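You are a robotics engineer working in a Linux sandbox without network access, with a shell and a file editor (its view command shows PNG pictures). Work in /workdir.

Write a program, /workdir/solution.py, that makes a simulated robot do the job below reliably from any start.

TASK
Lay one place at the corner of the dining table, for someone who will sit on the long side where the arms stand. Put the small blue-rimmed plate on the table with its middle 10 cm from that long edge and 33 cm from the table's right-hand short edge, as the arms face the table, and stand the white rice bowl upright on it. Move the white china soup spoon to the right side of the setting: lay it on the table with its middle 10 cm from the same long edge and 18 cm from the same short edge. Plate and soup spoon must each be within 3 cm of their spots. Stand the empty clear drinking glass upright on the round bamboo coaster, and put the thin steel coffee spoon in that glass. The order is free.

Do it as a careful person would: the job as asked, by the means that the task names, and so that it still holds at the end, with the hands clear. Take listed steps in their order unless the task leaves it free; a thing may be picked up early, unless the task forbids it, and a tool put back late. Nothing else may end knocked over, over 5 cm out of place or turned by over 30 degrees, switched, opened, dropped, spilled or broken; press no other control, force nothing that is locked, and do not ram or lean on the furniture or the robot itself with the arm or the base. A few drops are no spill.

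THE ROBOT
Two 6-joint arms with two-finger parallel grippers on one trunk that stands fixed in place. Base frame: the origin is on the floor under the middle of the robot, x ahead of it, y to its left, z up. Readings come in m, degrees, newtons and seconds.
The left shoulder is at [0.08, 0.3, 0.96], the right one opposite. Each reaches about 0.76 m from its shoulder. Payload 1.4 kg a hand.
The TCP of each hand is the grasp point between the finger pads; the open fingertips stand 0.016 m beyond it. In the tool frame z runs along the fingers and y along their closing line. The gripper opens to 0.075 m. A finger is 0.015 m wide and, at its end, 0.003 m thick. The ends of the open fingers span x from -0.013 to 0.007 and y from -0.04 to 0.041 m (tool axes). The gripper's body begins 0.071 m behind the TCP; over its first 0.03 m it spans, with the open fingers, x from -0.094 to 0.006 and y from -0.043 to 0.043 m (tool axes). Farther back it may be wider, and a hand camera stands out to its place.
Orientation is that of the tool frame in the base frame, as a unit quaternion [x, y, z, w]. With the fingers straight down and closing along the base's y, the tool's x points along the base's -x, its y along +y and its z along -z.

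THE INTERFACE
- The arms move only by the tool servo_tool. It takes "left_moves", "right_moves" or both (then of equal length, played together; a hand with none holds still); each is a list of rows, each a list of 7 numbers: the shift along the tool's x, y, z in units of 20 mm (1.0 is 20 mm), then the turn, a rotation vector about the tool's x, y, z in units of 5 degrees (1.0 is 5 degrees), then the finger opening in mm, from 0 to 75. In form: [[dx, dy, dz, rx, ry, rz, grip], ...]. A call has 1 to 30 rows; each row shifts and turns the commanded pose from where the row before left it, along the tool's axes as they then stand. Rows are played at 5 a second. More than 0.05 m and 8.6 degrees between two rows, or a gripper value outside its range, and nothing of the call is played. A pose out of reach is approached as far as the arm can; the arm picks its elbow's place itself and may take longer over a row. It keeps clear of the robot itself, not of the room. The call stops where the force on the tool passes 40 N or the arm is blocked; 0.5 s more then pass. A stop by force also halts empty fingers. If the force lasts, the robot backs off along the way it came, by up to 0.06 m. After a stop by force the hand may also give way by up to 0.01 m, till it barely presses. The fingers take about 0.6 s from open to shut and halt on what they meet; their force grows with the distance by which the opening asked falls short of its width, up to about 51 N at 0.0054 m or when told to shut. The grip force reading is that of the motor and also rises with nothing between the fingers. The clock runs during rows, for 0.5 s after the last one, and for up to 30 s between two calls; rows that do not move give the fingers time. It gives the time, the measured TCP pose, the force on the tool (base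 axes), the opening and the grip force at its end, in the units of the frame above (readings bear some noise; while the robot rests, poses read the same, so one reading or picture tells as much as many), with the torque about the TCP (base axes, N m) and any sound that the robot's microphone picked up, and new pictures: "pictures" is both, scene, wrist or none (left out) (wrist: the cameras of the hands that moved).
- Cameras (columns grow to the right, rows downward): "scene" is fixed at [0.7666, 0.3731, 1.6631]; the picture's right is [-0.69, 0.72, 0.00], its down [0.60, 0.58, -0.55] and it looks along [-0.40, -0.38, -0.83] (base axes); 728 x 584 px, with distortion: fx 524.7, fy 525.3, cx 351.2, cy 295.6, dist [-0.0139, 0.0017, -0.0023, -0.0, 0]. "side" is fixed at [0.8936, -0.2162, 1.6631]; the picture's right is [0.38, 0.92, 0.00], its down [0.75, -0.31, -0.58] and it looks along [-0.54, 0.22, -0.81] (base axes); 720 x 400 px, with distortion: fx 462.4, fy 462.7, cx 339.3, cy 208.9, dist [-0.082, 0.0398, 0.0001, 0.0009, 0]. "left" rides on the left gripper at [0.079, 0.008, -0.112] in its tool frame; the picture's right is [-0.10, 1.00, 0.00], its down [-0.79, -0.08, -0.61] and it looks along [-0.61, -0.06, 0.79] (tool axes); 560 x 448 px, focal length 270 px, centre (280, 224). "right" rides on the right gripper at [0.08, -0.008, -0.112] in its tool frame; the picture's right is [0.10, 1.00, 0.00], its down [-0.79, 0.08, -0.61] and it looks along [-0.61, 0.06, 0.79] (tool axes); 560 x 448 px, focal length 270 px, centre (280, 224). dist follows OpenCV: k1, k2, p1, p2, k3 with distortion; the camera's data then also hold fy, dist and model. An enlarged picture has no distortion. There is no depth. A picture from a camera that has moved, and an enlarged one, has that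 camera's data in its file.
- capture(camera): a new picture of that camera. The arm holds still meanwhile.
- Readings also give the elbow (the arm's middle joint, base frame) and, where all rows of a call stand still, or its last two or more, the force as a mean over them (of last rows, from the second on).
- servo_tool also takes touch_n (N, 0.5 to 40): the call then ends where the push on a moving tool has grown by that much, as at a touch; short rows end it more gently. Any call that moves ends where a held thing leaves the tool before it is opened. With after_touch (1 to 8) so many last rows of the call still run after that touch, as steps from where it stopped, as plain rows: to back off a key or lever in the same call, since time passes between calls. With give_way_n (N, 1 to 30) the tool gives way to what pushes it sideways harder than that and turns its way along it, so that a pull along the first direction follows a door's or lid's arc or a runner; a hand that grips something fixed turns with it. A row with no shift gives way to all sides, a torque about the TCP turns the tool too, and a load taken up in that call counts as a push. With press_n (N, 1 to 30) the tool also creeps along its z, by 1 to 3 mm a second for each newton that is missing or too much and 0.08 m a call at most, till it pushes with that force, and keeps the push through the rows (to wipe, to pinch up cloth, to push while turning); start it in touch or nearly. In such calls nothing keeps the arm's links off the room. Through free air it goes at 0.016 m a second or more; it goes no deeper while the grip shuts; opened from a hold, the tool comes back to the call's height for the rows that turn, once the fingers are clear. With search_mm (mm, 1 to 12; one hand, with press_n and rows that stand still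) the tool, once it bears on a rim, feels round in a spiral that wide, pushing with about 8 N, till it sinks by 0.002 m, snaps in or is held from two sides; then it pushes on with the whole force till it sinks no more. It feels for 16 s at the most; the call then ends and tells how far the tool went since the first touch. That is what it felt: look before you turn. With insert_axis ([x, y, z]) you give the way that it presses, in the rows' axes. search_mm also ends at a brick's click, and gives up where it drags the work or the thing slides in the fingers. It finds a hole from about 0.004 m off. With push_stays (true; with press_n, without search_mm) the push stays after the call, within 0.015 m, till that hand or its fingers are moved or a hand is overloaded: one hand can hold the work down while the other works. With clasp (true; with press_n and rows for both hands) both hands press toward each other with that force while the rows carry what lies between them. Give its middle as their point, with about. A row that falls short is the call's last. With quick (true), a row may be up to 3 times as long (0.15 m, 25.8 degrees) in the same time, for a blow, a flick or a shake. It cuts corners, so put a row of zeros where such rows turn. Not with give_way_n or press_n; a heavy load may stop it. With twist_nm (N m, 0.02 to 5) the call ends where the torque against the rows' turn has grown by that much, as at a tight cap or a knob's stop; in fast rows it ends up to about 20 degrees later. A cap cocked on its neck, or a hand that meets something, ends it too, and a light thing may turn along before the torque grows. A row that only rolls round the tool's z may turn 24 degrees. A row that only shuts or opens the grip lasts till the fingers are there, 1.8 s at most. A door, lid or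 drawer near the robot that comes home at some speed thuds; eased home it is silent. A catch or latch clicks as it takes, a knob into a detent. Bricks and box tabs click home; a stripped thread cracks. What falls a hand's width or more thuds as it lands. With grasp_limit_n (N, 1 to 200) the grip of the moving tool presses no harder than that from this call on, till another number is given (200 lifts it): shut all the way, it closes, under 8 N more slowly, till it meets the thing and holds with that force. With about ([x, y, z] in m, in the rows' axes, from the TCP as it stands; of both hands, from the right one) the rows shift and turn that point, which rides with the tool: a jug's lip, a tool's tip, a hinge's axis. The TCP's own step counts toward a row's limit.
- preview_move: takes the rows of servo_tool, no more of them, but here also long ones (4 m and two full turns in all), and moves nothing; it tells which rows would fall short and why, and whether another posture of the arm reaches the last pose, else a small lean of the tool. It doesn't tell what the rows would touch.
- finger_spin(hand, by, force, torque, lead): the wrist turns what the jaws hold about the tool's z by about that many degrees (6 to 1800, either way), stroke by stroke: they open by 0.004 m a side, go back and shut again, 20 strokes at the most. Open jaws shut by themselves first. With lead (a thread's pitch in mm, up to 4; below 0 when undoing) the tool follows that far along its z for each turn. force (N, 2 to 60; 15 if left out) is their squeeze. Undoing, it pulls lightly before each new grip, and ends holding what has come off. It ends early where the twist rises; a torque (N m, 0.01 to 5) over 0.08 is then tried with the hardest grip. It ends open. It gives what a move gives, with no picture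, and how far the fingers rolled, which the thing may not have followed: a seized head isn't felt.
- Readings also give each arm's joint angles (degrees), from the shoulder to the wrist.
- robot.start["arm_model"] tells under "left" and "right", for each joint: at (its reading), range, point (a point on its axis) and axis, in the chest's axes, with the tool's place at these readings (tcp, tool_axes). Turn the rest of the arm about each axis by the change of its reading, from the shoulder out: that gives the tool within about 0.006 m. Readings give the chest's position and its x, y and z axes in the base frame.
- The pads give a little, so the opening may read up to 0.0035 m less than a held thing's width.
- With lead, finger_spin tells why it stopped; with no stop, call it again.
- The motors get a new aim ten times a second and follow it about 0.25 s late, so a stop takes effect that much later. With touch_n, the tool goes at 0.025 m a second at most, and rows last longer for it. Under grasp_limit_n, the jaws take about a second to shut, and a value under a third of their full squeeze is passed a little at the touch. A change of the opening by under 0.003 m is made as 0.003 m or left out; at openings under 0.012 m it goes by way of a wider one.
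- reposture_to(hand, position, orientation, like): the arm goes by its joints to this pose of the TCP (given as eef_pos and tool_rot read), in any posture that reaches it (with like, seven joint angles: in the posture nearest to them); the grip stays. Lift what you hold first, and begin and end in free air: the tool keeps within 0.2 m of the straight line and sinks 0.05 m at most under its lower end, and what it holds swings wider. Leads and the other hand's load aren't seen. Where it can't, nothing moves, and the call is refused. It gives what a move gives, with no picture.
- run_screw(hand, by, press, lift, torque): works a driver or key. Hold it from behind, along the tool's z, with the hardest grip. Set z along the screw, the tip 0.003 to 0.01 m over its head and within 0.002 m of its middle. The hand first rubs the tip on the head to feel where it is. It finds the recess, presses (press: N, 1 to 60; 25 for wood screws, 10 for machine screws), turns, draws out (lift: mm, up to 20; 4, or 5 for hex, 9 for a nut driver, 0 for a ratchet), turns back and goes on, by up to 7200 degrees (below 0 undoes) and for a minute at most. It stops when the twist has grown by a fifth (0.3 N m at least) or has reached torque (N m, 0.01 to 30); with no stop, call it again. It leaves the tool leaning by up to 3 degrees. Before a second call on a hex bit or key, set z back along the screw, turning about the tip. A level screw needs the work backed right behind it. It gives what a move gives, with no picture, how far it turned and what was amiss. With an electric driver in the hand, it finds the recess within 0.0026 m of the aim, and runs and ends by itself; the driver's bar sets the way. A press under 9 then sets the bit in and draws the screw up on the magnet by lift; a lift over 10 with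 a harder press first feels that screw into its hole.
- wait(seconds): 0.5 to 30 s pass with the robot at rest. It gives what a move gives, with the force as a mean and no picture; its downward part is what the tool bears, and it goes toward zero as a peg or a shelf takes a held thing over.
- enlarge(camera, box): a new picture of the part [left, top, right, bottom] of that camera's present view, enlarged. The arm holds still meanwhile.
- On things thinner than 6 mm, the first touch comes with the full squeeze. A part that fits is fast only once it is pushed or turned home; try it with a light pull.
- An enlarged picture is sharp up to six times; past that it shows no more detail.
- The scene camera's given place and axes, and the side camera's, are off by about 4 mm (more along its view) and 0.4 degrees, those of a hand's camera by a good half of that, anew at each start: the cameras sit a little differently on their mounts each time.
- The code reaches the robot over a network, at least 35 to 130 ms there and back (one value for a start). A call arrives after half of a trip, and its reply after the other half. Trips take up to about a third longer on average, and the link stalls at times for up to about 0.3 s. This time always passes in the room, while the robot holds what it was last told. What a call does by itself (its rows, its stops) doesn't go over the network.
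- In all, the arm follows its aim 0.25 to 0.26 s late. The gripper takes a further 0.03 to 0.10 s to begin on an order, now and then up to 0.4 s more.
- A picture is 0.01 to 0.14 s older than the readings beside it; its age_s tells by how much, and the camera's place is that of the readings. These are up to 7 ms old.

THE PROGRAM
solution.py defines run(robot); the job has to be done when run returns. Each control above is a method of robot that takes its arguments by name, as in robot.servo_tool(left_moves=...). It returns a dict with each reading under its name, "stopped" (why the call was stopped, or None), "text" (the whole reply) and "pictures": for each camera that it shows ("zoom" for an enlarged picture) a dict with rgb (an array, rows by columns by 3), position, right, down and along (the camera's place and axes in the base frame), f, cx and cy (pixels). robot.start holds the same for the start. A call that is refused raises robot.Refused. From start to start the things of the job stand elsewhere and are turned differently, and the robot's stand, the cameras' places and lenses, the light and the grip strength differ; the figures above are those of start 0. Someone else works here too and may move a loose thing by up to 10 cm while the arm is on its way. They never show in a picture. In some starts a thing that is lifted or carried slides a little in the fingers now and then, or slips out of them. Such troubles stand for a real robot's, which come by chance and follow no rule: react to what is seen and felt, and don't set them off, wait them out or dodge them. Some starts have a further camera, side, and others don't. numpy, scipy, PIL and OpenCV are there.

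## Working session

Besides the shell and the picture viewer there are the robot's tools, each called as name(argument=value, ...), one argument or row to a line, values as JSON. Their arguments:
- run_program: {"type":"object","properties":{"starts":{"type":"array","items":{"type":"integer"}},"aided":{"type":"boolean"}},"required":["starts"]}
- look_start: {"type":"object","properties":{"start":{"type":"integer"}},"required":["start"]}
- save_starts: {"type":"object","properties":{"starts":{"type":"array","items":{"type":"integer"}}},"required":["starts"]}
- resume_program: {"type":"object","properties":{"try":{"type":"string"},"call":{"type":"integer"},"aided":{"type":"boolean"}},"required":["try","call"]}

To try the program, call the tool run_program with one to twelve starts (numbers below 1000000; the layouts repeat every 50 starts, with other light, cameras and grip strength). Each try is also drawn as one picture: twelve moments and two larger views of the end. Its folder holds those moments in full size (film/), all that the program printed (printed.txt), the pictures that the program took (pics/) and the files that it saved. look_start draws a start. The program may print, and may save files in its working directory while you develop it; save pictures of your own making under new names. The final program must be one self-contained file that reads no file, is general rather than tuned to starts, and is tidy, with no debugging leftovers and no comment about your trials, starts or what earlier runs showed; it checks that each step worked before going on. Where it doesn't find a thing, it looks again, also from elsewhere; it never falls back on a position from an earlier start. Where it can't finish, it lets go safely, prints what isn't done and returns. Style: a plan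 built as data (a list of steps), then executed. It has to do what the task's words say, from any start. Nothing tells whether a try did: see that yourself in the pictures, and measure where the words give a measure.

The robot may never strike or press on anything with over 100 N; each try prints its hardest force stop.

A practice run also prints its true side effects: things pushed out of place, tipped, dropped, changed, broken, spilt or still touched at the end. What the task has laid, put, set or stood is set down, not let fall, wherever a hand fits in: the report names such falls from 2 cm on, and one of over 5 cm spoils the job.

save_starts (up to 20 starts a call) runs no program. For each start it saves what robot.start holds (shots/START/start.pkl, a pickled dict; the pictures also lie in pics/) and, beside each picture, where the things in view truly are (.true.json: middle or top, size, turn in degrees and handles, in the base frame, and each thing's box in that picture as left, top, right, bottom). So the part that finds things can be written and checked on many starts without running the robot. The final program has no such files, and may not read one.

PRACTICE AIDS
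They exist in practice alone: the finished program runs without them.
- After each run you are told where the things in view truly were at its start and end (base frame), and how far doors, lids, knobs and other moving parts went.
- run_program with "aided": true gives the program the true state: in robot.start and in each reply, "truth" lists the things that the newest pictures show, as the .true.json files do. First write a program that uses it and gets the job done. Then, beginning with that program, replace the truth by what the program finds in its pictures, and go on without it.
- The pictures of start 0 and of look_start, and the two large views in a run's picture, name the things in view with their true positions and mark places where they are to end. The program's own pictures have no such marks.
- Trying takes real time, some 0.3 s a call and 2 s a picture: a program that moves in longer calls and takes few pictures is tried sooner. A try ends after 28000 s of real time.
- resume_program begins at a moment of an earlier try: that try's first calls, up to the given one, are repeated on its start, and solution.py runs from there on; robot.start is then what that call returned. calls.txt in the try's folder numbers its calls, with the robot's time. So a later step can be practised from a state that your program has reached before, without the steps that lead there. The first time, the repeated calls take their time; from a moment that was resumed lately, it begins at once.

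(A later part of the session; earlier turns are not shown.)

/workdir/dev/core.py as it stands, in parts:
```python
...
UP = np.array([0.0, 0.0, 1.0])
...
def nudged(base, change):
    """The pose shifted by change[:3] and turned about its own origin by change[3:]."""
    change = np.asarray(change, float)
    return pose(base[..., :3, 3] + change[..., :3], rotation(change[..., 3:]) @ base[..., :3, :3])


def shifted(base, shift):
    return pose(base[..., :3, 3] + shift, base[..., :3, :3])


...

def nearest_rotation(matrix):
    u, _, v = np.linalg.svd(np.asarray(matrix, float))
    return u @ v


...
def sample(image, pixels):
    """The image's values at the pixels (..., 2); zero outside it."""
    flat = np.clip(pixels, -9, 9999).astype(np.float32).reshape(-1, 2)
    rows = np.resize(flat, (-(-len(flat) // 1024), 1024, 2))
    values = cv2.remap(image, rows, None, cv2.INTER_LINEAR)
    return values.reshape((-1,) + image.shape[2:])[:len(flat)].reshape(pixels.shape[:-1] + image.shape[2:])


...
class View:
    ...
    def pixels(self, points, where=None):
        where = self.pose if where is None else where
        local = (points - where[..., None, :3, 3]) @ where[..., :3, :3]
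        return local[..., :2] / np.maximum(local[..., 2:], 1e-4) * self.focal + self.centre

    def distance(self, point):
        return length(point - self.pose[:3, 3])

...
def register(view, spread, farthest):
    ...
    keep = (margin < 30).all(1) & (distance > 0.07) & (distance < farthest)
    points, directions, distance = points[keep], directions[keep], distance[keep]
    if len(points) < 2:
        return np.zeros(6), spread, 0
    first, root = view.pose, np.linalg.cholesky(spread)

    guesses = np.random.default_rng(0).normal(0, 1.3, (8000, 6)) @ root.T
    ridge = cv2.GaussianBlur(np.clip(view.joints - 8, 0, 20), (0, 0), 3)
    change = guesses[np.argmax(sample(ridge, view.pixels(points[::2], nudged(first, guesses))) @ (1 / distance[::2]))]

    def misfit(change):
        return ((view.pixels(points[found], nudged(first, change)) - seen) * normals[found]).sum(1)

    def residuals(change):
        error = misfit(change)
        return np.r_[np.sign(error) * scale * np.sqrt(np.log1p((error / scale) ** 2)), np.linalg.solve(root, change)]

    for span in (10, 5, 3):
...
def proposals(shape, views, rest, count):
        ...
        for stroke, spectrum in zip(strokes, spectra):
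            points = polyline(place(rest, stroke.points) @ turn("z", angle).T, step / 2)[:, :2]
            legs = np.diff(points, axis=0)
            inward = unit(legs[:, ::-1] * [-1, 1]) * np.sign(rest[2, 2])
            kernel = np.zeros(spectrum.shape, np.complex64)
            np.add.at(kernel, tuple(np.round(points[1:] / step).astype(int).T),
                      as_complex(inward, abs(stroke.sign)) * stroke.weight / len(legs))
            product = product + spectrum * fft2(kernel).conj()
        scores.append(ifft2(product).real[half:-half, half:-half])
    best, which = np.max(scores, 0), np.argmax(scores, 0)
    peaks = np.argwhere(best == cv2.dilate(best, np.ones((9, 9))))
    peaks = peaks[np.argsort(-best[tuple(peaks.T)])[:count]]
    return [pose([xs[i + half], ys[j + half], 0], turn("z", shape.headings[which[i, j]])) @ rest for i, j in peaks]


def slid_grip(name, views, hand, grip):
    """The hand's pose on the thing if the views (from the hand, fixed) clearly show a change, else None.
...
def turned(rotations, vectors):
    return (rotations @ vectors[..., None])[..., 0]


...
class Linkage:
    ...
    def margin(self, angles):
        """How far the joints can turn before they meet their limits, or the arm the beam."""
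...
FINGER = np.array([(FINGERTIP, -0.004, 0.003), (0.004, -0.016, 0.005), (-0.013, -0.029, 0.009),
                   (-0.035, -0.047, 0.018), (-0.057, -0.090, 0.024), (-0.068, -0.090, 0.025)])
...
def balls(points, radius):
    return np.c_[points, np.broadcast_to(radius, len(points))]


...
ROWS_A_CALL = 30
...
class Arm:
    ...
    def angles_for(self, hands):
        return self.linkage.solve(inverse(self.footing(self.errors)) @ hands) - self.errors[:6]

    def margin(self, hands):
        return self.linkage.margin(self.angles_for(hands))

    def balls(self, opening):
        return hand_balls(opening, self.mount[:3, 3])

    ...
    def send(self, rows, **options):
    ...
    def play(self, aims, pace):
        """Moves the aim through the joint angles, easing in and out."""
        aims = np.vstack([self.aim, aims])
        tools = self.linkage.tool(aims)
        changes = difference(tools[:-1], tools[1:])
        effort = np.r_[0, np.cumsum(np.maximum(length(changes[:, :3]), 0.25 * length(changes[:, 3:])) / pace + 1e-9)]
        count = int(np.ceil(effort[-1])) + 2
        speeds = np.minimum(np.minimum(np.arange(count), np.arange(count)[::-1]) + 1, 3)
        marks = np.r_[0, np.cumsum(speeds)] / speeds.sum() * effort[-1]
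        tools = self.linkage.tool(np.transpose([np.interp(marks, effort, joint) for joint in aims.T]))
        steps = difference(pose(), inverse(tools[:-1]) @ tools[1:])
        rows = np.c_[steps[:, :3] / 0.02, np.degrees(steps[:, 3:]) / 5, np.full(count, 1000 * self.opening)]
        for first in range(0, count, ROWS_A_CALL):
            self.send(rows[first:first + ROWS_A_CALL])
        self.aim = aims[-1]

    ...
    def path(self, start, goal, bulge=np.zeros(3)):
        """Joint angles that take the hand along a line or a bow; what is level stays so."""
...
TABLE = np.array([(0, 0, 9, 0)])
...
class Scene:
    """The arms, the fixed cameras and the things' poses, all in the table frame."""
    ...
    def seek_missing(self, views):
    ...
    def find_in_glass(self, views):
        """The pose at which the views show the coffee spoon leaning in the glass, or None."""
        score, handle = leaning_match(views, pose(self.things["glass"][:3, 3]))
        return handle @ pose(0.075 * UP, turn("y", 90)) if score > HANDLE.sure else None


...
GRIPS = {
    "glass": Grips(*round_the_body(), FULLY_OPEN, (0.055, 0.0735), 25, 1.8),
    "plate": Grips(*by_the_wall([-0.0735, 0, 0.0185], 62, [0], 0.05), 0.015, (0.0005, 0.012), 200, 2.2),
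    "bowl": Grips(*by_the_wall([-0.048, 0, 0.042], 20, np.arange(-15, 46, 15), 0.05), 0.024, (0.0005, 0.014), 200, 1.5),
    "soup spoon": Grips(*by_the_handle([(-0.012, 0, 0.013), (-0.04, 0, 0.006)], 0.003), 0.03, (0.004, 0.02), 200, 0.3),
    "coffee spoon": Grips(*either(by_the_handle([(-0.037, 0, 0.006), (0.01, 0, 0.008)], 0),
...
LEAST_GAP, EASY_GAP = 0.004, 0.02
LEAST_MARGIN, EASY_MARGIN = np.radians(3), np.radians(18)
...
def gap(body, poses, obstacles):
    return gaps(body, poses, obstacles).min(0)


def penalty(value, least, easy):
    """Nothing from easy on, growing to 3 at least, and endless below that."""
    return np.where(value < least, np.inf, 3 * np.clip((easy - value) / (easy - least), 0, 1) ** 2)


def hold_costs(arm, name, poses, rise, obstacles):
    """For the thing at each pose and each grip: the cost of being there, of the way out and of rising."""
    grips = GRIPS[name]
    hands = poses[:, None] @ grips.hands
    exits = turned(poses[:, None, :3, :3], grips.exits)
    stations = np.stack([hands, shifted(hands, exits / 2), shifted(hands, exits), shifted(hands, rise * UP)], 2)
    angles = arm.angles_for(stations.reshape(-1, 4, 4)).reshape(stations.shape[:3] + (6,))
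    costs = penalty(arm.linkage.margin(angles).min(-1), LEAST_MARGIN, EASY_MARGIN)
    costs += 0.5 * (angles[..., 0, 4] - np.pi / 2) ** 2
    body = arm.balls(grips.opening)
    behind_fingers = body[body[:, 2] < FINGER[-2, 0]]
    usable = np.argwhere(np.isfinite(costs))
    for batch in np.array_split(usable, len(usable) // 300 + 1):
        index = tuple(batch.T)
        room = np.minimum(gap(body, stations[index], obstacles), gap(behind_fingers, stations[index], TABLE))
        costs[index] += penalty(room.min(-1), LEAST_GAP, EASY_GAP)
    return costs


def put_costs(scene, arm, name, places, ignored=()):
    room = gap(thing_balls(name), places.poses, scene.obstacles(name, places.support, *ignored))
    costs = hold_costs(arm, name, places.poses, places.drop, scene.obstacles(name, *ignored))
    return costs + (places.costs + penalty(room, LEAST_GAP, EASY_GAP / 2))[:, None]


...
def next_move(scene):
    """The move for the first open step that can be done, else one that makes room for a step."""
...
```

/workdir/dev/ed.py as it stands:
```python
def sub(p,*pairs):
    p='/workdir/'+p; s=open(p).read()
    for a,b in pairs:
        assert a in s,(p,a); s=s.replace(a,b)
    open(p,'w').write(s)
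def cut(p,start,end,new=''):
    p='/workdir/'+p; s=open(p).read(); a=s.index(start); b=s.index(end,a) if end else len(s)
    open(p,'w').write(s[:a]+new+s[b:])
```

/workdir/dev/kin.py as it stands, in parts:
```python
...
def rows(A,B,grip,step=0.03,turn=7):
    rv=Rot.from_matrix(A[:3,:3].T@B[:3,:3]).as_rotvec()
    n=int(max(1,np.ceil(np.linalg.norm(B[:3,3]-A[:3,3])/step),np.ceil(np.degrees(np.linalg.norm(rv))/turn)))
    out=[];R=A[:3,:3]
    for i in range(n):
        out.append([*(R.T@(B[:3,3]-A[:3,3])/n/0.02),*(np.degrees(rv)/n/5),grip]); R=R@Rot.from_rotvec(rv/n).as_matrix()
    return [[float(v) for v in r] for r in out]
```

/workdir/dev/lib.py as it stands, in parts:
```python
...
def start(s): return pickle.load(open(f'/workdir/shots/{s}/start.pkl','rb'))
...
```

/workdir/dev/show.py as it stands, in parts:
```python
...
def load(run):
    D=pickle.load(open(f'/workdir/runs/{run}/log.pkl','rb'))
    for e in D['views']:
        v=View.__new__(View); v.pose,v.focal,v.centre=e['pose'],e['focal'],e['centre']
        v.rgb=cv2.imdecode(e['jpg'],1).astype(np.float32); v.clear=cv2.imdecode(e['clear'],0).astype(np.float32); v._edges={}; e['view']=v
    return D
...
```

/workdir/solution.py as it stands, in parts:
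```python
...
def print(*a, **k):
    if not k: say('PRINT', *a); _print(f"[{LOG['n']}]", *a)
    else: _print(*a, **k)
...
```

run_program(
  starts=[2021,4036,3000,3002,3003,3004,3005,3006,3007,3008,3009,3010],
  aided=true,
)

```text
start 2021: the program ran to its end; ended at 236 s after 197 calls; force stops 0; side effects: none; picture: runs/034_start2021/film.png
truly, at the start (base frame, m): small plate middle [0.52, 0.27, 0.771], turned 0.0 degrees; dining table top [0.445, 0.72, 0.76], turned 0.0 degrees; child rice bowl middle [0.548, -0.132, 0.788], turned -10.0 degrees; china spoon middle [0.378, 0.138, 0.769], turned 90.0 degrees; juice glass middle [0.356, -0.178, 0.803], turned 30.0 degrees; bamboo coaster middle [0.55, 0.08, 0.763], turned 0.0 degrees; coffee spoon middle [0.4, -0.038, 0.765], turned -85.0 degrees; filled dough ball middle [0.665, 0.27, 0.78], turned 0.0 degrees; mangosteen middle [0.66, -0.19, 0.782], turned 0.0 degrees; tea cup middle [0.635, 0.13, 0.783], turned 0.0 degrees; stone mortar middle [0.7, 0.43, 0.796], turned 0.0 degrees; tea cup middle [0.635, 0.06, 0.783], turned 80.0 degrees; guava middle [0.66, -0.08, 0.793], turned 0.0 degrees; tea cup middle [0.703, 0.13, 0.783], turned 40.0 degrees; tea cup middle [0.703, 0.06, 0.783], turned 120.0 degrees; scale needle middle [0.791, -0.1, 0.872], turned to 0.2 degrees (shut 0.0, open 360.0)
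truly, at the end (base frame, m): small plate middle [0.411, 0.052, 0.771], turned -48.0 degrees; dining table top [0.445, 0.72, 0.76], turned 0.0 degrees; child rice bowl middle [0.413, 0.054, 0.796], turned 15.0 degrees; china spoon middle [0.411, -0.1, 0.769], turned 0.0 degrees; juice glass middle [0.551, 0.077, 0.809], turned 63.0 degrees; bamboo coaster middle [0.55, 0.08, 0.763], turned 0.0 degrees; coffee spoon middle [0.568, 0.082, 0.835], turned -150.0 degrees; filled dough ball middle [0.665, 0.27, 0.78], turned 0.0 degrees; stone mortar middle [0.7, 0.43, 0.796], turned 0.0 degrees
truly, parts that move: scale needle turns from 0 (shut) to 360 (open) degrees: 0.2 at the start, 0.2 to 0.2 on the way, 0.2 at the end; scale pan slides from -2 (shut) to 22 (open) mm: 0 at the start, 0 to 0 on the way, 0 at the end
[197] The place is laid.

start 4036: the program ran to its end; ended at 255 s after 207 calls; force stops 0; side effects: none; picture: runs/034_start4036/film.png
truly, at the start (base frame, m): small plate middle [0.57, 0.27, 0.771], turned 0.0 degrees; dining table top [0.495, 0.72, 0.76], turned 0.0 degrees; child rice bowl middle [0.569, -0.144, 0.788], turned -91.0 degrees; china spoon middle [0.385, 0.25, 0.769], turned 90.0 degrees; juice glass middle [0.421, -0.165, 0.803], turned 4.0 degrees; bamboo coaster middle [0.6, 0.08, 0.763], turned 0.0 degrees; coffee spoon middle [0.408, 0.052, 0.765], turned 43.0 degrees; filled dough ball middle [0.715, 0.27, 0.78], turned 0.0 degrees; mangosteen middle [0.71, -0.19, 0.782], turned 0.0 degrees; tea cup middle [0.685, 0.13, 0.783], turned 0.0 degrees; stone mortar middle [0.75, 0.43, 0.796], turned 0.0 degrees; tea cup middle [0.685, 0.06, 0.783], turned 80.0 degrees; guava middle [0.71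, -0.08, 0.793], turned 0.0 degrees; tea cup middle [0.753, 0.13, 0.783], turned 40.0 degrees; tea cup middle [0.753, 0.06, 0.783], turned 120.0 degrees
truly, at the end (base frame, m): small plate middle [0.464, 0.052, 0.771], turned 11.0 degrees; dining table top [0.495, 0.72, 0.76], turned 0.0 degrees; child rice bowl middle [0.466, 0.05, 0.796], turned -71.0 degrees; china spoon middle [0.463, -0.103, 0.769], turned 18.0 degrees; juice glass middle [0.597, 0.08, 0.809], turned 34.0 degrees; bamboo coaster middle [0.6, 0.08, 0.763], turned 0.0 degrees; coffee spoon middle [0.612, 0.076, 0.834], turned 160.0 degrees
truly, parts that move: scale needle turns from 0 (shut) to 360 (open) degrees: 0.2 at the start, 0.2 to 0.2 on the way, 0.2 at the end; scale pan slides from -2 (shut) to 22 (open) mm: 0 at the start, 0 to 0 on the way, 0 at the end
[207] The place is laid.

start 3000: the program ran to its end; ended at 254 s after 201 calls; force stops 0; side effects: none; picture: runs/034_start3000/film.png
truly, at the start (base frame, m): small plate middle [0.565, 0.199, 0.771], turned 179.0 degrees; dining table top [0.495, 0.62, 0.76], turned 0.0 degrees; child rice bowl middle [0.582, -0.2, 0.788], turned 0.0 degrees; china spoon middle [0.38, 0.159, 0.769], turned 90.0 degrees; juice glass middle [0.454, -0.283, 0.803], turned -63.0 degrees; bamboo coaster middle [0.6, -0.02, 0.763], turned 0.0 degrees; coffee spoon middle [0.461, -0.122, 0.765], turned 103.0 degrees; mangosteen middle [0.71, -0.29, 0.782], turned 0.0 degrees; guava middle [0.71, -0.18, 0.793], turned 0.0 degrees; filled dough ball middle [0.715, 0.17, 0.78], turned 0.0 degrees; stone mortar middle [0.75, 0.33, 0.796], turned 0.0 degrees; tea cup middle [0.685, -0.04, 0.783], turned 80.0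 degrees; tea cup middle [0.685, 0.03, 0.783], turned 0.0 degrees; table gas stove knob middle [0.735, 0.548, 0.808], turned to 0.0 degrees (shut 0.0, open 150.0); gas lock lever middle [0.766, 0.534, 0.853], turned to 90.0 degrees (shut 0.0, open 90.0)
truly, at the end (base frame, m): small plate middle [0.461, -0.048, 0.771], turned 145.0 degrees; dining table top [0.495, 0.62, 0.76], turned 0.0 degrees; child rice bowl middle [0.466, -0.051, 0.796], turned -6.0 degrees; china spoon middle [0.463, -0.198, 0.769], turned 18.0 degrees; juice glass middle [0.598, -0.022, 0.809], turned -40.0 degrees; bamboo coaster middle [0.6, -0.02, 0.763], turned 0.0 degrees; coffee spoon middle [0.61, -0.009, 0.835], turned -143.0 degrees
truly, parts that move: table gas stove knob turns from 0 (shut) to 150 (open) degrees: 0 at the start, 0 to 0 on the way, 0 at the end; gas lock lever turns from 0 (shut) to 90 (open) degrees: 90 at the start, 90 to 90 on the way, 90 at the end; scale needle turns from 0 (shut) to 360 (open) degrees: 0.2 at the start, 0.2 to 0.2 on the way, 0.2 at the end; scale pan slides from -2 (shut) to 22 (open) mm: 0 at the start, 0 to 0 on the way, 0 at the end
[201] The place is laid.

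start 3002: the program ran to its end; ended at 246 s after 202 calls; force stops 0; side effects: none; picture: runs/034_start3002/film.png
truly, at the start (base frame, m): small plate middle [0.566, 0.271, 0.771], turned -179.0 degrees; child rice bowl middle [0.567, -0.181, 0.788], turned 14.0 degrees; china spoon middle [0.38, 0.186, 0.769], turned 90.0 degrees; juice glass middle [0.417, -0.239, 0.803], turned 106.0 degrees; bamboo coaster middle [0.6, 0.03, 0.763], turned 0.0 degrees; coffee spoon middle [0.466, -0.016, 0.765], turned 149.0 degrees; mangosteen middle [0.71, -0.24, 0.782], turned 0.0 degrees; filled dough ball middle [0.715, 0.22, 0.78], turned 0.0 degrees; guava middle [0.71, -0.13, 0.793], turned 0.0 degrees; stone mortar middle [0.75, 0.38, 0.796], turned 0.0 degrees; tea cup middle [0.685, 0.08, 0.783], turned 0.0 degrees; tea cup middle [0.685, 0.01, 0.783], turned 80.0 degrees; tea cup middle [0.753, 0.08, 0.783], turned 40.0 degrees
truly, at the end (base frame, m): small plate middle [0.465, -0.002, 0.771], turned 146.0 degrees; child rice bowl middle [0.469, 0.0, 0.796], turned 40.0 degrees; china spoon middle [0.461, -0.149, 0.769], turned 24.0 degrees; juice glass middle [0.598, 0.03, 0.809], turned 136.0 degrees; bamboo coaster middle [0.6, 0.03, 0.763], turned 0.0 degrees; coffee spoon middle [0.617, 0.032, 0.835], turned -155.0 degrees
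truly, parts that move: scale needle turns from 0 (shut) to 360 (open) degrees: 0.2 at the start, 0.2 to 0.2 on the way, 0.2 at the end; scale pan slides from -2 (shut) to 22 (open) mm: 0 at the start, 0 to 0 on the way, 0 at the end; table gas stove knob turns from 0 (shut) to 150 (open) degrees: 0 at the start, 0 to 0 on the way, 0 at the end; gas lock lever turns from 0 (shut) to 90 (open) degrees: 90 at the start, 90 to 90 on the way, 90 at the end
[202] The place is laid.

start 3003: the program ran to its end; ended at 258 s after 205 calls; force stops 0; side effects: none; picture: runs/034_start3003/film.png
truly, at the start (base frame, m): small plate middle [0.57, 0.22, 0.771], turned 0.0 degrees; dining table top [0.495, 0.67, 0.76], turned 0.0 degrees; child rice bowl middle [0.586, -0.182, 0.788], turned 154.0 degrees; china spoon middle [0.407, 0.211, 0.769], turned 90.0 degrees; juice glass middle [0.423, -0.21, 0.803], turned 169.0 degrees; bamboo coaster middle [0.6, 0.03, 0.763], turned 0.0 degrees; coffee spoon middle [0.461, -0.017, 0.765], turned 73.0 degrees; mangosteen middle [0.71, -0.24, 0.782], turned 0.0 degrees; filled dough ball middle [0.715, 0.22, 0.78], turned 0.0 degrees; guava middle [0.71, -0.13, 0.793], turned 0.0 degrees; stone mortar middle [0.75, 0.38, 0.796], turned 0.0 degrees; tea cup middle [0.685, 0.08, 0.783], turned 0.0 degrees; tea cup middle [0.685, 0.01, 0.783], turned 80.0 degrees; tea cup middle [0.753, 0.08, 0.783], turned 40.0 degrees
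truly, at the end (base frame, m): small plate middle [0.461, 0.0, 0.771], turned -30.0 degrees; dining table top [0.495, 0.67, 0.76], turned 0.0 degrees; child rice bowl middle [0.459, 0.004, 0.796], turned -177.0 degrees; china spoon middle [0.462, -0.148, 0.769], turned 0.0 degrees; juice glass middle [0.598, 0.03, 0.809], turned -167.0 degrees; bamboo coaster middle [0.6, 0.03, 0.763], turned 0.0 degrees; coffee spoon middle [0.616, 0.026, 0.835], turned -176.0 degrees
truly, parts that move: scale needle turns from 0 (shut) to 360 (open) degrees: 0.2 at the start, 0.2 to 0.2 on the way, 0.2 at the end; scale pan slides from -2 (shut) to 22 (open) mm: 0 at the start, 0 to 0 on the way, 0 at the end
[205] The place is laid.

start 3004: the program ran to its end; ended at 258 s after 206 calls; force stops 0; side effects: none; picture: runs/034_start3004/film.png
truly, at the start (base frame, m): small plate middle [0.57, 0.17, 0.771], turned 0.0 degrees; dining table top [0.495, 0.62, 0.76], turned 0.0 degrees; child rice bowl middle [0.582, -0.2, 0.788], turned 0.0 degrees; china spoon middle [0.501, 0.014, 0.769], turned 90.0 degrees; juice glass middle [0.586, -0.327, 0.803], turned 145.0 degrees; bamboo coaster middle [0.6, -0.02, 0.763], turned 0.0 degrees; coffee spoon middle [0.434, -0.188, 0.765], turned -94.0 degrees; mangosteen middle [0.71, -0.29, 0.782], turned 0.0 degrees; guava middle [0.71, -0.18, 0.793], turned 0.0 degrees; filled dough ball middle [0.715, 0.17, 0.78], turned 0.0 degrees; stone mortar middle [0.75, 0.33, 0.796], turned 0.0 degrees; tea cup middle [0.685, -0.04, 0.783], turned 80.0 degrees; tea cup middle [0.685, 0.03, 0.783], turned 0.0 degrees; table gas stove knob middle [0.735, 0.548, 0.808], turned to 0.0 degrees (shut 0.0,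 open 150.0); gas lock lever middle [0.766, 0.534, 0.853], turned to 90.0 degrees (shut 0.0, open 90.0)
truly, at the end (base frame, m): small plate middle [0.462, -0.05, 0.771], turned -25.0 degrees; dining table top [0.495, 0.62, 0.76], turned 0.0 degrees; child rice bowl middle [0.465, -0.054, 0.796], turned -11.0 degrees; china spoon middle [0.459, -0.201, 0.769], turned 18.0 degrees; juice glass middle [0.595, -0.019, 0.809], turned 168.0 degrees; bamboo coaster middle [0.6, -0.02, 0.763], turned 0.0 degrees; coffee spoon middle [0.614, -0.018, 0.835], turned -163.0 degrees
truly, parts that move: table gas stove knob turns from 0 (shut) to 150 (open) degrees: 0 at the start, 0 to 0 on the way, 0 at the end; gas lock lever turns from 0 (shut) to 90 (open) degrees: 90 at the start, 90 to 90 on the way, 90 at the end; scale needle turns from 0 (shut) to 360 (open) degrees: 0.2 at the start, 0.2 to 0.2 on the way, 0.2 at the end; scale pan slides from -2 (shut) to 22 (open) mm: 0 at the start, 0 to 0 on the way, 0 at the end
[206] The place is laid.

start 3005: the program ran to its end; ended at 279 s after 212 calls; force stops 0; side effects: none; picture: runs/034_start3005/film.png
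truly, at the start (base frame, m): small plate middle [0.618, 0.212, 0.771], turned -178.0 degrees; dining table top [0.545, 0.67, 0.76], turned 0.0 degrees; child rice bowl middle [0.632, -0.15, 0.788], turned 0.0 degrees; china spoon middle [0.451, 0.18, 0.769], turned 90.0 degrees; juice glass middle [0.648, -0.294, 0.803], turned -114.0 degrees; bamboo coaster middle [0.65, 0.03, 0.763], turned 0.0 degrees; coffee spoon middle [0.458, -0.162, 0.765], turned 72.0 degrees; mangosteen middle [0.76, -0.24, 0.782], turned 0.0 degrees; filled dough ball middle [0.765, 0.22, 0.78], turned 0.0 degrees; guava middle [0.76, -0.13, 0.793], turned 0.0 degrees; tea cup middle [0.735, 0.08, 0.783], turned 0.0 degrees; stone mortar middle [0.8, 0.38, 0.796], turned 0.0 degrees
truly, at the end (base frame, m): small plate middle [0.511, 0.001, 0.771], turned 159.0 degrees; dining table top [0.545, 0.67, 0.76], turned 0.0 degrees; child rice bowl middle [0.513, -0.001, 0.796], turned -9.0 degrees; china spoon middle [0.506, -0.151, 0.769], turned 12.0 degrees; juice glass middle [0.646, 0.027, 0.809], turned -85.0 degrees; bamboo coaster middle [0.65, 0.03, 0.763], turned 0.0 degrees; coffee spoon middle [0.663, 0.027, 0.834], turned 166.0 degrees
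truly, parts that move: scale needle turns from 0 (shut) to 360 (open) degrees: 0.2 at the start, 0.2 to 0.2 on the way, 0.2 at the end; scale pan slides from -2 (shut) to 22 (open) mm: 0 at the start, 0 to 0 on the way, 0 at the end
[212] The place is laid.

start 3006: the program ran to its end; ended at 252 s after 202 calls; force stops 0; side effects: none; picture: runs/034_start3006/film.png
truly, at the start (base frame, m): small plate middle [0.57, 0.22, 0.771], turned 0.0 degrees; dining table top [0.495, 0.67, 0.76], turned 0.0 degrees; child rice bowl middle [0.582, -0.174, 0.788], turned -66.0 degrees; china spoon middle [0.399, 0.166, 0.769], turned 90.0 degrees; juice glass middle [0.413, -0.256, 0.803], turned -106.0 degrees; bamboo coaster middle [0.6, 0.03, 0.763], turned 0.0 degrees; coffee spoon middle [0.407, -0.012, 0.765], turned -125.0 degrees; mangosteen middle [0.71, -0.24, 0.782], turned 0.0 degrees; filled dough ball middle [0.715, 0.22, 0.78], turned 0.0 degrees; guava middle [0.71, -0.13, 0.793], turned 0.0 degrees; stone mortar middle [0.75, 0.38, 0.796], turned 0.0 degrees; tea cup middle [0.685, 0.08, 0.783], turned 0.0 degrees; tea cup middle [0.685, 0.01, 0.783], turned 80.0 degrees; tea cup middle [0.753, 0.08, 0.783], turned 40.0 degrees
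truly, at the end (base frame, m): small plate middle [0.462, 0.004, 0.771], turned -35.0 degrees; dining table top [0.495, 0.67, 0.76], turned 0.0 degrees; child rice bowl middle [0.462, 0.005, 0.796], turned -42.0 degrees; china spoon middle [0.457, -0.15, 0.769], turned -1.0 degrees; juice glass middle [0.598, 0.028, 0.809], turned -76.0 degrees; bamboo coaster middle [0.6, 0.03, 0.763], turned 0.0 degrees; coffee spoon middle [0.612, 0.019, 0.835], turned 147.0 degrees
truly, parts that move: scale needle turns from 0 (shut) to 360 (open) degrees: 0.2 at the start, 0.2 to 0.2 on the way, 0.2 at the end; scale pan slides from -2 (shut) to 22 (open) mm: 0 at the start, 0 to 0 on the way, 0 at the end
[202] The place is laid.

start 3007: the program did not end by itself; ended at 67 s after 52 calls; force stops 0; side effects: none; picture: runs/034_start3007/film.png
truly, at the start (base frame, m): small plate middle [0.552, 0.279, 0.771], turned -180.0 degrees; child rice bowl middle [0.595, -0.097, 0.788], turned 88.0 degrees; china spoon middle [0.408, 0.271, 0.769], turned 90.0 degrees; juice glass middle [0.423, -0.227, 0.803], turned -150.0 degrees; bamboo coaster middle [0.6, 0.08, 0.763], turned 0.0 degrees; coffee spoon middle [0.42, 0.001, 0.765], turned -173.0 degrees; filled dough ball middle [0.715, 0.27, 0.78], turned 0.0 degrees; mangosteen middle [0.71, -0.19, 0.782], turned 0.0 degrees; tea cup middle [0.685, 0.13, 0.783], turned 0.0 degrees; stone mortar middle [0.75, 0.43, 0.796], turned 0.0 degrees; tea cup middle [0.685, 0.06, 0.783], turned 80.0 degrees; guava middle [0.71, -0.08, 0.793], turned 0.0 degrees; tea cup middle [0.753, 0.13, 0.783], turned 40.0 degrees; tea cup middle [0.753, 0.06, 0.783], turned 120.0 degrees
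truly, at the end (base frame, m): small plate middle [0.552, 0.279, 0.771], turned -180.0 degrees; child rice bowl middle [0.595, -0.097, 0.788], turned 88.0 degrees; china spoon middle [0.408, 0.271, 0.769], turned 90.0 degrees; juice glass middle [0.596, 0.081, 0.809], turned -117.0 degrees; bamboo coaster middle [0.6, 0.08, 0.763], turned 0.0 degrees; coffee spoon middle [0.42, 0.001, 0.765], turned -173.0 degrees
truly, parts that move: scale needle turns from 0 (shut) to 360 (open) degrees: 0.2 at the start, 0.2 to 0.2 on the way, 0.2 at the end

start 3008: the program ran to its end; ended at 277 s after 217 calls; force stops 0; side effects: none; picture: runs/034_start3008/film.png
truly, at the start (base frame, m): small plate middle [0.57, 0.17, 0.771], turned 0.0 degrees; dining table top [0.495, 0.62, 0.76], turned 0.0 degrees; child rice bowl middle [0.594, -0.274, 0.788], turned -8.0 degrees; china spoon middle [0.44, 0.002, 0.769], turned 90.0 degrees; juice glass middle [0.429, -0.256, 0.803], turned 147.0 degrees; bamboo coaster middle [0.6, -0.02, 0.763], turned 0.0 degrees; coffee spoon middle [0.426, -0.168, 0.765], turned -173.0 degrees; mangosteen middle [0.71, -0.29, 0.782], turned 0.0 degrees; guava middle [0.71, -0.18, 0.793], turned 0.0 degrees; filled dough ball middle [0.715, 0.17, 0.78], turned 0.0 degrees; stone mortar middle [0.75, 0.33, 0.796], turned 0.0 degrees; tea cup middle [0.685, -0.04, 0.783], turned 80.0 degrees; tea cup middle [0.685, 0.03, 0.783], turned 0.0 degrees; table gas stove knob middle [0.735, 0.548, 0.808], turned to 0.0 degrees (shut 0.0, open 150.0); gas lock lever middle [0.766, 0.534, 0.853], turned to 90.0 degrees (shut 0.0, open 90.0)
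truly, at the end (base frame, m): small plate middle [0.461, -0.054, 0.771], turned -27.0 degrees; dining table top [0.495, 0.62, 0.76], turned 0.0 degrees; child rice bowl middle [0.466, -0.05, 0.796], turned 27.0 degrees; china spoon middle [0.459, -0.2, 0.769], turned 0.0 degrees; juice glass middle [0.599, -0.019, 0.809], turned 171.0 degrees; bamboo coaster middle [0.6, -0.02, 0.763], turned 0.0 degrees; coffee spoon middle [0.614, -0.01, 0.834], turned -147.0 degrees
truly, parts that move: table gas stove knob turns from 0 (shut) to 150 (open) degrees: 0 at the start, 0 to 0 on the way, 0 at the end; gas lock lever turns from 0 (shut) to 90 (open) degrees: 90 at the start, 90 to 90 on the way, 90 at the end; scale needle turns from 0 (shut) to 360 (open) degrees: 0.2 at the start, 0.2 to 0.2 on the way, 0.2 at the end; scale pan slides from -2 (shut) to 22 (open) mm: 0 at the start, 0 to 0 on the way, 0 at the end
[99] the soup spoon is no longer in its place
[217] The place is laid.

start 3009: the program ran to its end; ended at 264 s after 204 calls; force stops 0; side effects: none; picture: runs/034_start3009/film.png
truly, at the start (base frame, m): small plate middle [0.582, 0.263, 0.771], turned 0.0 degrees; dining table top [0.545, 0.72, 0.76], turned 0.0 degrees; child rice bowl middle [0.647, -0.131, 0.788], turned 94.0 degrees; china spoon middle [0.461, 0.153, 0.769], turned 90.0 degrees; juice glass middle [0.445, -0.17, 0.803], turned -116.0 degrees; bamboo coaster middle [0.65, 0.08, 0.763], turned 0.0 degrees; coffee spoon middle [0.524, 0.045, 0.765], turned 93.0 degrees; filled dough ball middle [0.765, 0.27, 0.78], turned 0.0 degrees; tea cup middle [0.735, 0.13, 0.783], turned 0.0 degrees; mangosteen middle [0.76, -0.19, 0.782], turned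 0.0 degrees; tea cup middle [0.735, 0.06, 0.783], turned 80.0 degrees; guava middle [0.76, -0.08, 0.793], turned 0.0 degrees; stone mortar middle [0.8, 0.43, 0.796], turned 0.0 degrees
truly, at the end (base frame, m): small plate middle [0.51, 0.052, 0.771], turned -8.0 degrees; dining table top [0.545, 0.72, 0.76], turned 0.0 degrees; child rice bowl middle [0.514, 0.054, 0.796], turned 120.0 degrees; china spoon middle [0.51, -0.1, 0.769], turned 1.0 degrees; juice glass middle [0.649, 0.078, 0.809], turned -86.0 degrees; bamboo coaster middle [0.65, 0.08, 0.763], turned 0.0 degrees; coffee spoon middle [0.663, 0.09, 0.835], turned -152.0 degrees
truly, parts that move: scale needle turns from 0 (shut) to 360 (open) degrees: 0.2 at the start, 0.2 to 0.2 on the way, 0.2 at the end; scale pan slides from -2 (shut) to 22 (open) mm: 0 at the start, 0 to 0 on the way, 0 at the end
[204] The place is laid.

start 3010: the program ran to its end; ended at 434 s after 314 calls; force stops 0; side effects: none; picture: runs/034_start3010/film.png
truly, at the start (base frame, m): small plate middle [0.648, 0.251, 0.771], turned -90.0 degrees; dining table top [0.545, 0.72, 0.76], turned 0.0 degrees; child rice bowl middle [0.632, -0.1, 0.788], turned 0.0 degrees; china spoon middle [0.456, 0.175, 0.769], turned 90.0 degrees; juice glass middle [0.51, -0.177, 0.803], turned -156.0 degrees; bamboo coaster middle [0.65, 0.08, 0.763], turned 0.0 degrees; coffee spoon middle [0.48, -0.055, 0.765], turned 2.0 degrees; filled dough ball middle [0.765, 0.27, 0.78], turned 0.0 degrees; tea cup middle [0.735, 0.13, 0.783], turned 0.0 degrees; mangosteen middle [0.76, -0.19, 0.782], turned 0.0 degrees; tea cup middle [0.735, 0.06, 0.783], turned 80.0 degrees; guava middle [0.76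, -0.08, 0.793], turned 0.0 degrees; stone mortar middle [0.8, 0.43, 0.796], turned 0.0 degrees
truly, at the end (base frame, m): small plate middle [0.523, 0.054, 0.771], turned -119.0 degrees; dining table top [0.545, 0.72, 0.76], turned 0.0 degrees; child rice bowl middle [0.522, 0.056, 0.796], turned 23.0 degrees; china spoon middle [0.513, -0.098, 0.769], turned 18.0 degrees; juice glass middle [0.648, 0.078, 0.809], turned -134.0 degrees; bamboo coaster middle [0.65, 0.08, 0.763], turned 0.0 degrees; coffee spoon middle [0.665, 0.087, 0.835], turned -153.0 degrees
truly, parts that move: scale needle turns from 0 (shut) to 360 (open) degrees: 0.2 at the start, 0.2 to 0.2 on the way, 0.2 at the end; scale pan slides from -2 (shut) to 22 (open) mm: 0 at the start, 0 to 0 on the way, 0 at the end; table gas stove knob turns from 0 (shut) to 150 (open) degrees: 0 at the start, 0 to 0 on the way, 0 at the end; gas lock lever turns from 0 (shut) to 90 (open) degrees: 90 at the start, 90 to 90 on the way, 90 at the end
[73] stopped in row 8 (right hand): the held thing left the tool; the commanded pose is now the measured one
[213] the plate is no longer in its place
[314] The place is laid.
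```

```bash
cd /workdir; ls -la runs/034_start3007 | head -20; cat runs/034_start3007/printed.txt | tail; tail -5 runs/034_start3007/calls.txt | cut -c1-250; tail -12 runs/034_start3007/log.txt | cut -c1-220; free -m; dmesg 2>/dev/null | tail -5
```

```text
total 1468
drwxr-xr-x   4 agent agent    4096 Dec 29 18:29 .
drwxr-xr-x 101 agent agent    4096 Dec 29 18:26 ..
-rw-r--r--   1 agent agent     998 Jan  1  1970 calls.txt
drwxr-xr-x   2 agent agent    4096 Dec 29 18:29 film
-rw-r--r--   1 agent agent 1391959 Jan  1  1970 film.png
-rw-r--r--   1 agent agent    9147 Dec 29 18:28 log.txt
drwxr-xr-x   2 agent agent    4096 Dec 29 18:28 pics
-rw-r--r--   1 agent agent       0 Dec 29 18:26 printed.txt
-rw-r--r--   1 agent agent   74507 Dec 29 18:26 solution.py
48 61.4 s servo_tool
49 63.0 s servo_tool
50 66.7 s servo_tool
51 66.8 s enlarge
52 66.9 s enlarge
[ 45  55.9] l press<set_down<put at [231.8 361.9  49.3] miss [ 6.4 -2.6  9.9] [-0.8 -2.1 -0. ] w 68.2 F [0.9, -0.5, 2.2]
[ 45  55.9]    sank 0.1
[ 47  58.4] l grip 0.075 w 75.0 N 0.0 at [231.5 361.7  48.9]
[ 48  61.4] l go<let_go<set_down at [181.3 384.2  91.1] miss [-0.9  0.5 -2.4] [ 0.1  0.2 -0.1] w 75.0 F [5.8, -3.3, -2.6]
[ 49  63.0] l go<park<free_hand at [179.9 384.8 127.6] miss [-1.4  0.6 -2.4] [ 0.1  0.3 -0. ] w 75.0 F [0.1, 0.7, -2.8]
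[ 50  66.7] l travel<park<free_hand at [-42.8 686.9 257. ] miss [-1.2 -0.3 -2. ] [-0.4  0.5 -0. ] w 75.0 F [-2.9, -2.6, -3.3]
[ 52  66.7]    confirm survey<run<run plate OK [192. 558.   0.] 0 [[0.92, 1.0], [0.56, 1.0]] true@52 [192. 559.  11.] yaw -180.0 tilt 0 foot 0
[ 52  66.7]    confirm survey<run<run bowl OK [234.7 181.5   0. ] 0 [[0.94, 1.0], [0.9, 1.0]] true@52 [235. 183.  28.] yaw 88.0 tilt 0 foot 0
[ 52  66.7]    confirm survey<run<run coaster OK [240.3 359.    0. ] 0 [[0.58, 1.0], [0.57, 1.0]] true@52 [240. 360.   3.] yaw 0.0 tilt 0 foot 0
[ 52  66.7]    confirm survey<run<run soup spoon OK [ 47.7 549.6   0. ] 91 [[0.96, 1.0], [0.02, 1.0]] true@52 [ 48. 551.   9.] yaw 90.0 tilt 0 foot 0
[ 52  66.7]    confirm survey<run<run coffee spoon OK [ 60.7 281.1   0. ] -173 [[0.95, 1.0], [0.88, 1.0]] true@52 [ 60. 281.   5.] yaw -173.0 tilt 0 foot 0
[ 52  66.7]    confirm survey<run<run glass OK [236.3 362.6   6. ] -24 [[0.65, 1.0], [0.44, 1.0]] true@52 [236. 361.  49.] yaw -117.0 tilt 0 foot 6
               total        used        free      shared  buff/cache   available
Mem:            3984         362        3360          13         494        3622
Swap:              0           0           0
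```

```bash
cd /workdir && ls -d runs/0[23]* | tail -22 | tr '\n' ' '; df -h /workdir /tmp; du -sh runs; ps aux --sort=-rss | head -5 | cut -c1-200
```

```text
runs/025_start1008 runs/025_start1010 runs/025_start1012 runs/027_start1002 runs/028_start2013 runs/028_start2015 runs/028_start2017 runs/028_start2019 runs/028_start2021 runs/028_start2023 runs/034_start2021 runs/034_start3000 runs/034_start3002 runs/034_start3003 runs/034_start3004 runs/034_start3005 runs/034_start3006 runs/034_start3007 runs/034_start3008 runs/034_start3009 runs/034_start3010 runs/034_start4036 Filesystem      Size  Used Avail Use% Mounted on
/dev/vda        252G   12G   70G  15% /
/dev/vda        252G   12G   70G  15% /
9.0G	runs
USER       PID %CPU %MEM    VSZ   RSS TTY      STAT START   TIME COMMAND
root         1  0.4  0.3  66116 13780 ?        S<Ll 10:58   1:53 /process_api --firecracker-init --addr 0.0.0.0:2024 --max-ws-buffer-size 32768 --block-local-connections --log-vsock-port 5002 --contro
agent     9452  0.0  0.1   7112  4196 ?        R    18:43   0:00 ps aux --sort=-rss
agent      435  0.0  0.0   6128  3584 ?        Ss   10:58   0:00 bash /dev/fd/3
```

```bash
cd /workdir && cat dev/t_plan.py; cat > /tmp/m.py <<'EOF'
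import sys,resource,runpy
sys.argv=['t_plan.py','3007']
runpy.run_path('/workdir/dev/t_plan.py',run_name='__main__')
print(resource.getrusage(0).ru_maxrss/1e3,'MB')
EOF
time python /tmp/m.py | cut -c1-200; for d in runs/034_*; do echo $d $(stat -c %y $d/solution.py | cut -c12-19) $(stat -c %y $d/log.txt | cut -c12-19); done; ulimit -a | grep -i "mem\|cpu"
```

```text
import sys,time,types; sys.path.insert(0,'/workdir/dev')
import lib, core
from core import *
np.set_printoptions(precision=2,suppress=True,linewidth=200)
N={'plate':'small plate','bowl':'child rice bowl','coaster':'bamboo coaster','glass':'juice glass','soup spoon':'china spoon','coffee spoon':'coffee spoon'}
core.fit_mount=lambda v:v.pose
def fake(s):
    d=lib.start(s); c=lib.corner(s); T=lib.truth(s)
    sc=Scene.__new__(Scene); sc.robot=types.SimpleNamespace(start=d)
    sc.arms=[Arm(sc.robot,h,pose([*-c,-TABLE_HEIGHT])) for h in('left','right')]
    for a in sc.arms:
        def follow(path,pace,a=a): a.angles=path[-1]; a.top=max(getattr(a,'top',0),a.hand_at(path)[:,2,3].max())
        a.follow=follow; a.look=lambda:None
    sc.things={}; sc.tries=Counter()
    for a in sc.arms: park(sc,a)
    for L in LOOKOUTS:
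        for a in sc.arms: look_from_above(sc,a,L[a.side])
    sc.things={n:pose([*(np.array(T[t]['centre'][:2])-c),0],turn('z',T[t]['yaw'])) for n,t in N.items()}
    return sc
def sim(sc,m):
    a=m.arm; g=GRIPS[m.name]; grip,out=g.hands[m.grip],g.exits[m.grip]
    a.opening=g.opening; travel(a,m.source@shifted(grip,out),sc.obstacles())
    a.go(shifted(m.source@grip,HOVER*UP)); a.load=Load(m.name,m.grip,grip,m.source); sc.forget(m.name); a.opening=g.widths[0]; a.top=0
    travel(a,shifted(m.target@grip,m.places.drop*UP),sc.obstacles()); top=a.top-(m.source@grip)[2,3]
    a.go(m.target@shifted(grip,out)); a.load=None; a.opening=g.opening; sc.things[m.name]=m.target; park(sc,a)
    if on_end(m.target): sc.things[m.name]=pose(sc.things['glass'][:3,3],turn('z',heading(-m.target[:3,2])))@pose([-.024,0,.008],turn('y',36))@pose(.075*UP,turn('y',90))
    return top
def play(sc):
    line=''
    try:
        for k in range(12):
            m=next_move(sc)
            if m is None: break
            top=sim(sc,m); h=GRIPS[m.name].hands[m.grip]
            line+=f"| {m.name[:6]} {m.arm.side[0]} {m.cost:.1f} t{np.degrees(np.arccos(-h[2,2])):.0f} z{top*100:.0f} "+(f"h{heading(m.target[:3,0]):.0f} " if m.name=='soup spoon' else '')
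    except Trouble as e: line+=f'TROUBLE {e}'
    return line+(' OPEN '+str([s.name for s in open_steps(sc)]) if open_steps(sc) else '')
if __name__=='__main__':
  for s in map(int,sys.argv[1:]) if sys.argv[1:] else range(40):
    t0=time.time(); print(f'{s:2d}',play(fake(s)),f'{time.time()-t0:.0f}s',flush=True)
3007 | glass l 0.1 t50 z3 | coffee r 0.4 t10 z22 | soup s l 0.6 t25 z3 h-6 | plate l 1.1 t62 z2 | bowl r 1.5 t20 z4  6s
1169.388 MB
runs/034_start2021 18:26:16 18:35:31
runs/034_start3000 18:26:17 18:36:26
runs/034_start3002 18:26:18 18:36:15
runs/034_start3003 18:26:53 18:37:00
runs/034_start3004 18:25:46 18:36:01
runs/034_start3005 18:25:45 18:36:28
runs/034_start3006 18:25:45 18:35:59
runs/034_start3007 18:26:18 18:28:29
runs/034_start3008 18:25:45 18:36:35
runs/034_start3009 18:26:53 18:37:17
runs/034_start3010 18:26:50 18:42:43
runs/034_start4036 18:26:52 18:37:09
max locked memory           (kbytes, -l) 8192
max memory size             (kbytes, -m) unlimited
cpu time                   (seconds, -t) unlimited
virtual memory              (kbytes, -v) unlimited
real	0m6.562s
user	0m6.331s
sys	0m1.291s
```

```bash
cd /workdir && cat > /tmp/e.py <<'EOF'
import sys; sys.path.insert(0,'/workdir/dev')
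from ed import *
cut('parts/8_planner.py','def hold_costs(','def put_costs(','''def hold_costs(arm, name, poses, rise, obstacles):
    """For the thing at each pose and each grip: the cost of being there, of the way out and of rising."""
    grips = GRIPS[name]
    body = arm.balls(grips.opening)
    behind_fingers = body[body[:, 2] < FINGER[-2, 0]]
    costs = np.full((len(poses), len(grips.hands)), np.inf)
    pairs = np.vstack([pair[arm.margin(poses[pair[:, 0]] @ grips.hands[pair[:, 1]]) > LEAST_MARGIN]
                       for pair in batches(np.argwhere(costs), 5000)])
    for at, grip in (pair.T for pair in batches(pairs, 300)):
        hands, exits = poses[at] @ grips.hands[grip], turned(poses[at, :3, :3], grips.exits[grip])
        stations = np.array([hands, shifted(hands, exits / 2), shifted(hands, exits), shifted(hands, rise * UP)])
        angles = arm.angles_for(stations.reshape(-1, 4, 4)).reshape(4, -1, 6)
        room = np.minimum(gap(body, stations, obstacles), gap(behind_fingers, stations, TABLE))
        costs[at, grip] = (penalty(arm.linkage.margin(angles).min(0), LEAST_MARGIN, EASY_MARGIN)
                           + penalty(room.min(0), LEAST_GAP, EASY_GAP) + 0.5 * (angles[0, :, 4] - np.pi / 2) ** 2)
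    return costs


''')
sub('parts/1_base.py',('def nearest_rotation(','''def batches(items, size):
    return [items[first:first + size] for first in range(0, len(items), size)]


def nearest_rotation('''))
sub('parts/6_arm.py',('''        for first in range(0, count, ROWS_A_CALL):
            self.send(rows[first:first + ROWS_A_CALL])''','''        for batch in batches(rows, ROWS_A_CALL):
            self.send(batch)'''))
sub('parts/2_view.py',('''    change = guesses[np.argmax(sample(ridge, view.pixels(points[::2], nudged(first, guesses))) @ (1 / distance[::2]))]
''','''    scores = [sample(ridge, view.pixels(points[::2], nudged(first, batch))) @ (1 / distance[::2])
              for batch in batches(guesses, 500)]
    change = guesses[np.concatenate(scores).argmax()]
'''))
sub('parts/3_things.py',('scores.append(ifft2(product).real[half:-half, half:-half])','scores.append(ifft2(product).real[half:-half, half:-half].copy())'))
EOF
python /tmp/e.py; python dev/build.py; time python /tmp/m.py | cut -c1-200
cat > /tmp/m2.py <<'EOF'
import sys,resource,tracemalloc,types,time; sys.path.insert(0,'/workdir/dev')
import lib,show
from core import *
print('import',resource.getrusage(0).ru_maxrss/1e3)
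D=show.load('034_start3002'); E=D['views']
print([ (e['tag'][:12],e['view'].rgb.shape) for e in E[:7]])
V=[e['view'] for e in E if e['n']<=17][-6:]
def m(name,f):
    tracemalloc.start(); t=time.process_time(); r=f(); c,p=tracemalloc.get_traced_memory(); tracemalloc.stop(); print(name,f'kept {c/1e6:.0f} peak {p/1e6:.0f} MB {time.process_time()-t:.1f}s'); return r
sc=m('init',lambda:Scene(types.SimpleNamespace(start=lib.start(3002))))
m('seek',lambda:sc.seek_missing(V))
m('lean',lambda:sc.find_in_glass(V))
m('plan',lambda:next_move(sc))
e=[e for e in E if e['tag'].startswith('look follow')][0]
T,ld,w=[h for h in e['hands'].values() if h[1]][0]
m('slide',lambda:slid_grip(ld[0],([e['view']],V[:2]),T,ld[1]))
EOF
python /tmp/m2.py
```

```text
3007 | glass l 0.1 t50 z3 | coffee r 0.4 t10 z22 | soup s l 0.6 t25 z3 h-6 | plate l 1.1 t62 z2 | bowl r 1.5 t20 z4  3s
114.532 MB
import 95.628
[('zoom survey<', (581, 728, 3)), ('zoom survey<', (399, 720, 3)), ('look look_fr', (448, 560, 3)), ('look look_fr', (448, 560, 3)), ('look look_fr', (448, 560, 3)), ('look look_fr', (448, 560, 3)), ('zoom survey<', (581, 728, 3))]
init kept 18 peak 50 MB 0.6s
seek kept 63 peak 153 MB 6.8s
lean kept 14 peak 24 MB 0.1s
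plan kept 0 peak 7 MB 0.1s
slide kept 2 peak 38 MB 0.2s
real	0m3.676s
user	0m3.464s
sys	0m0.320s
```

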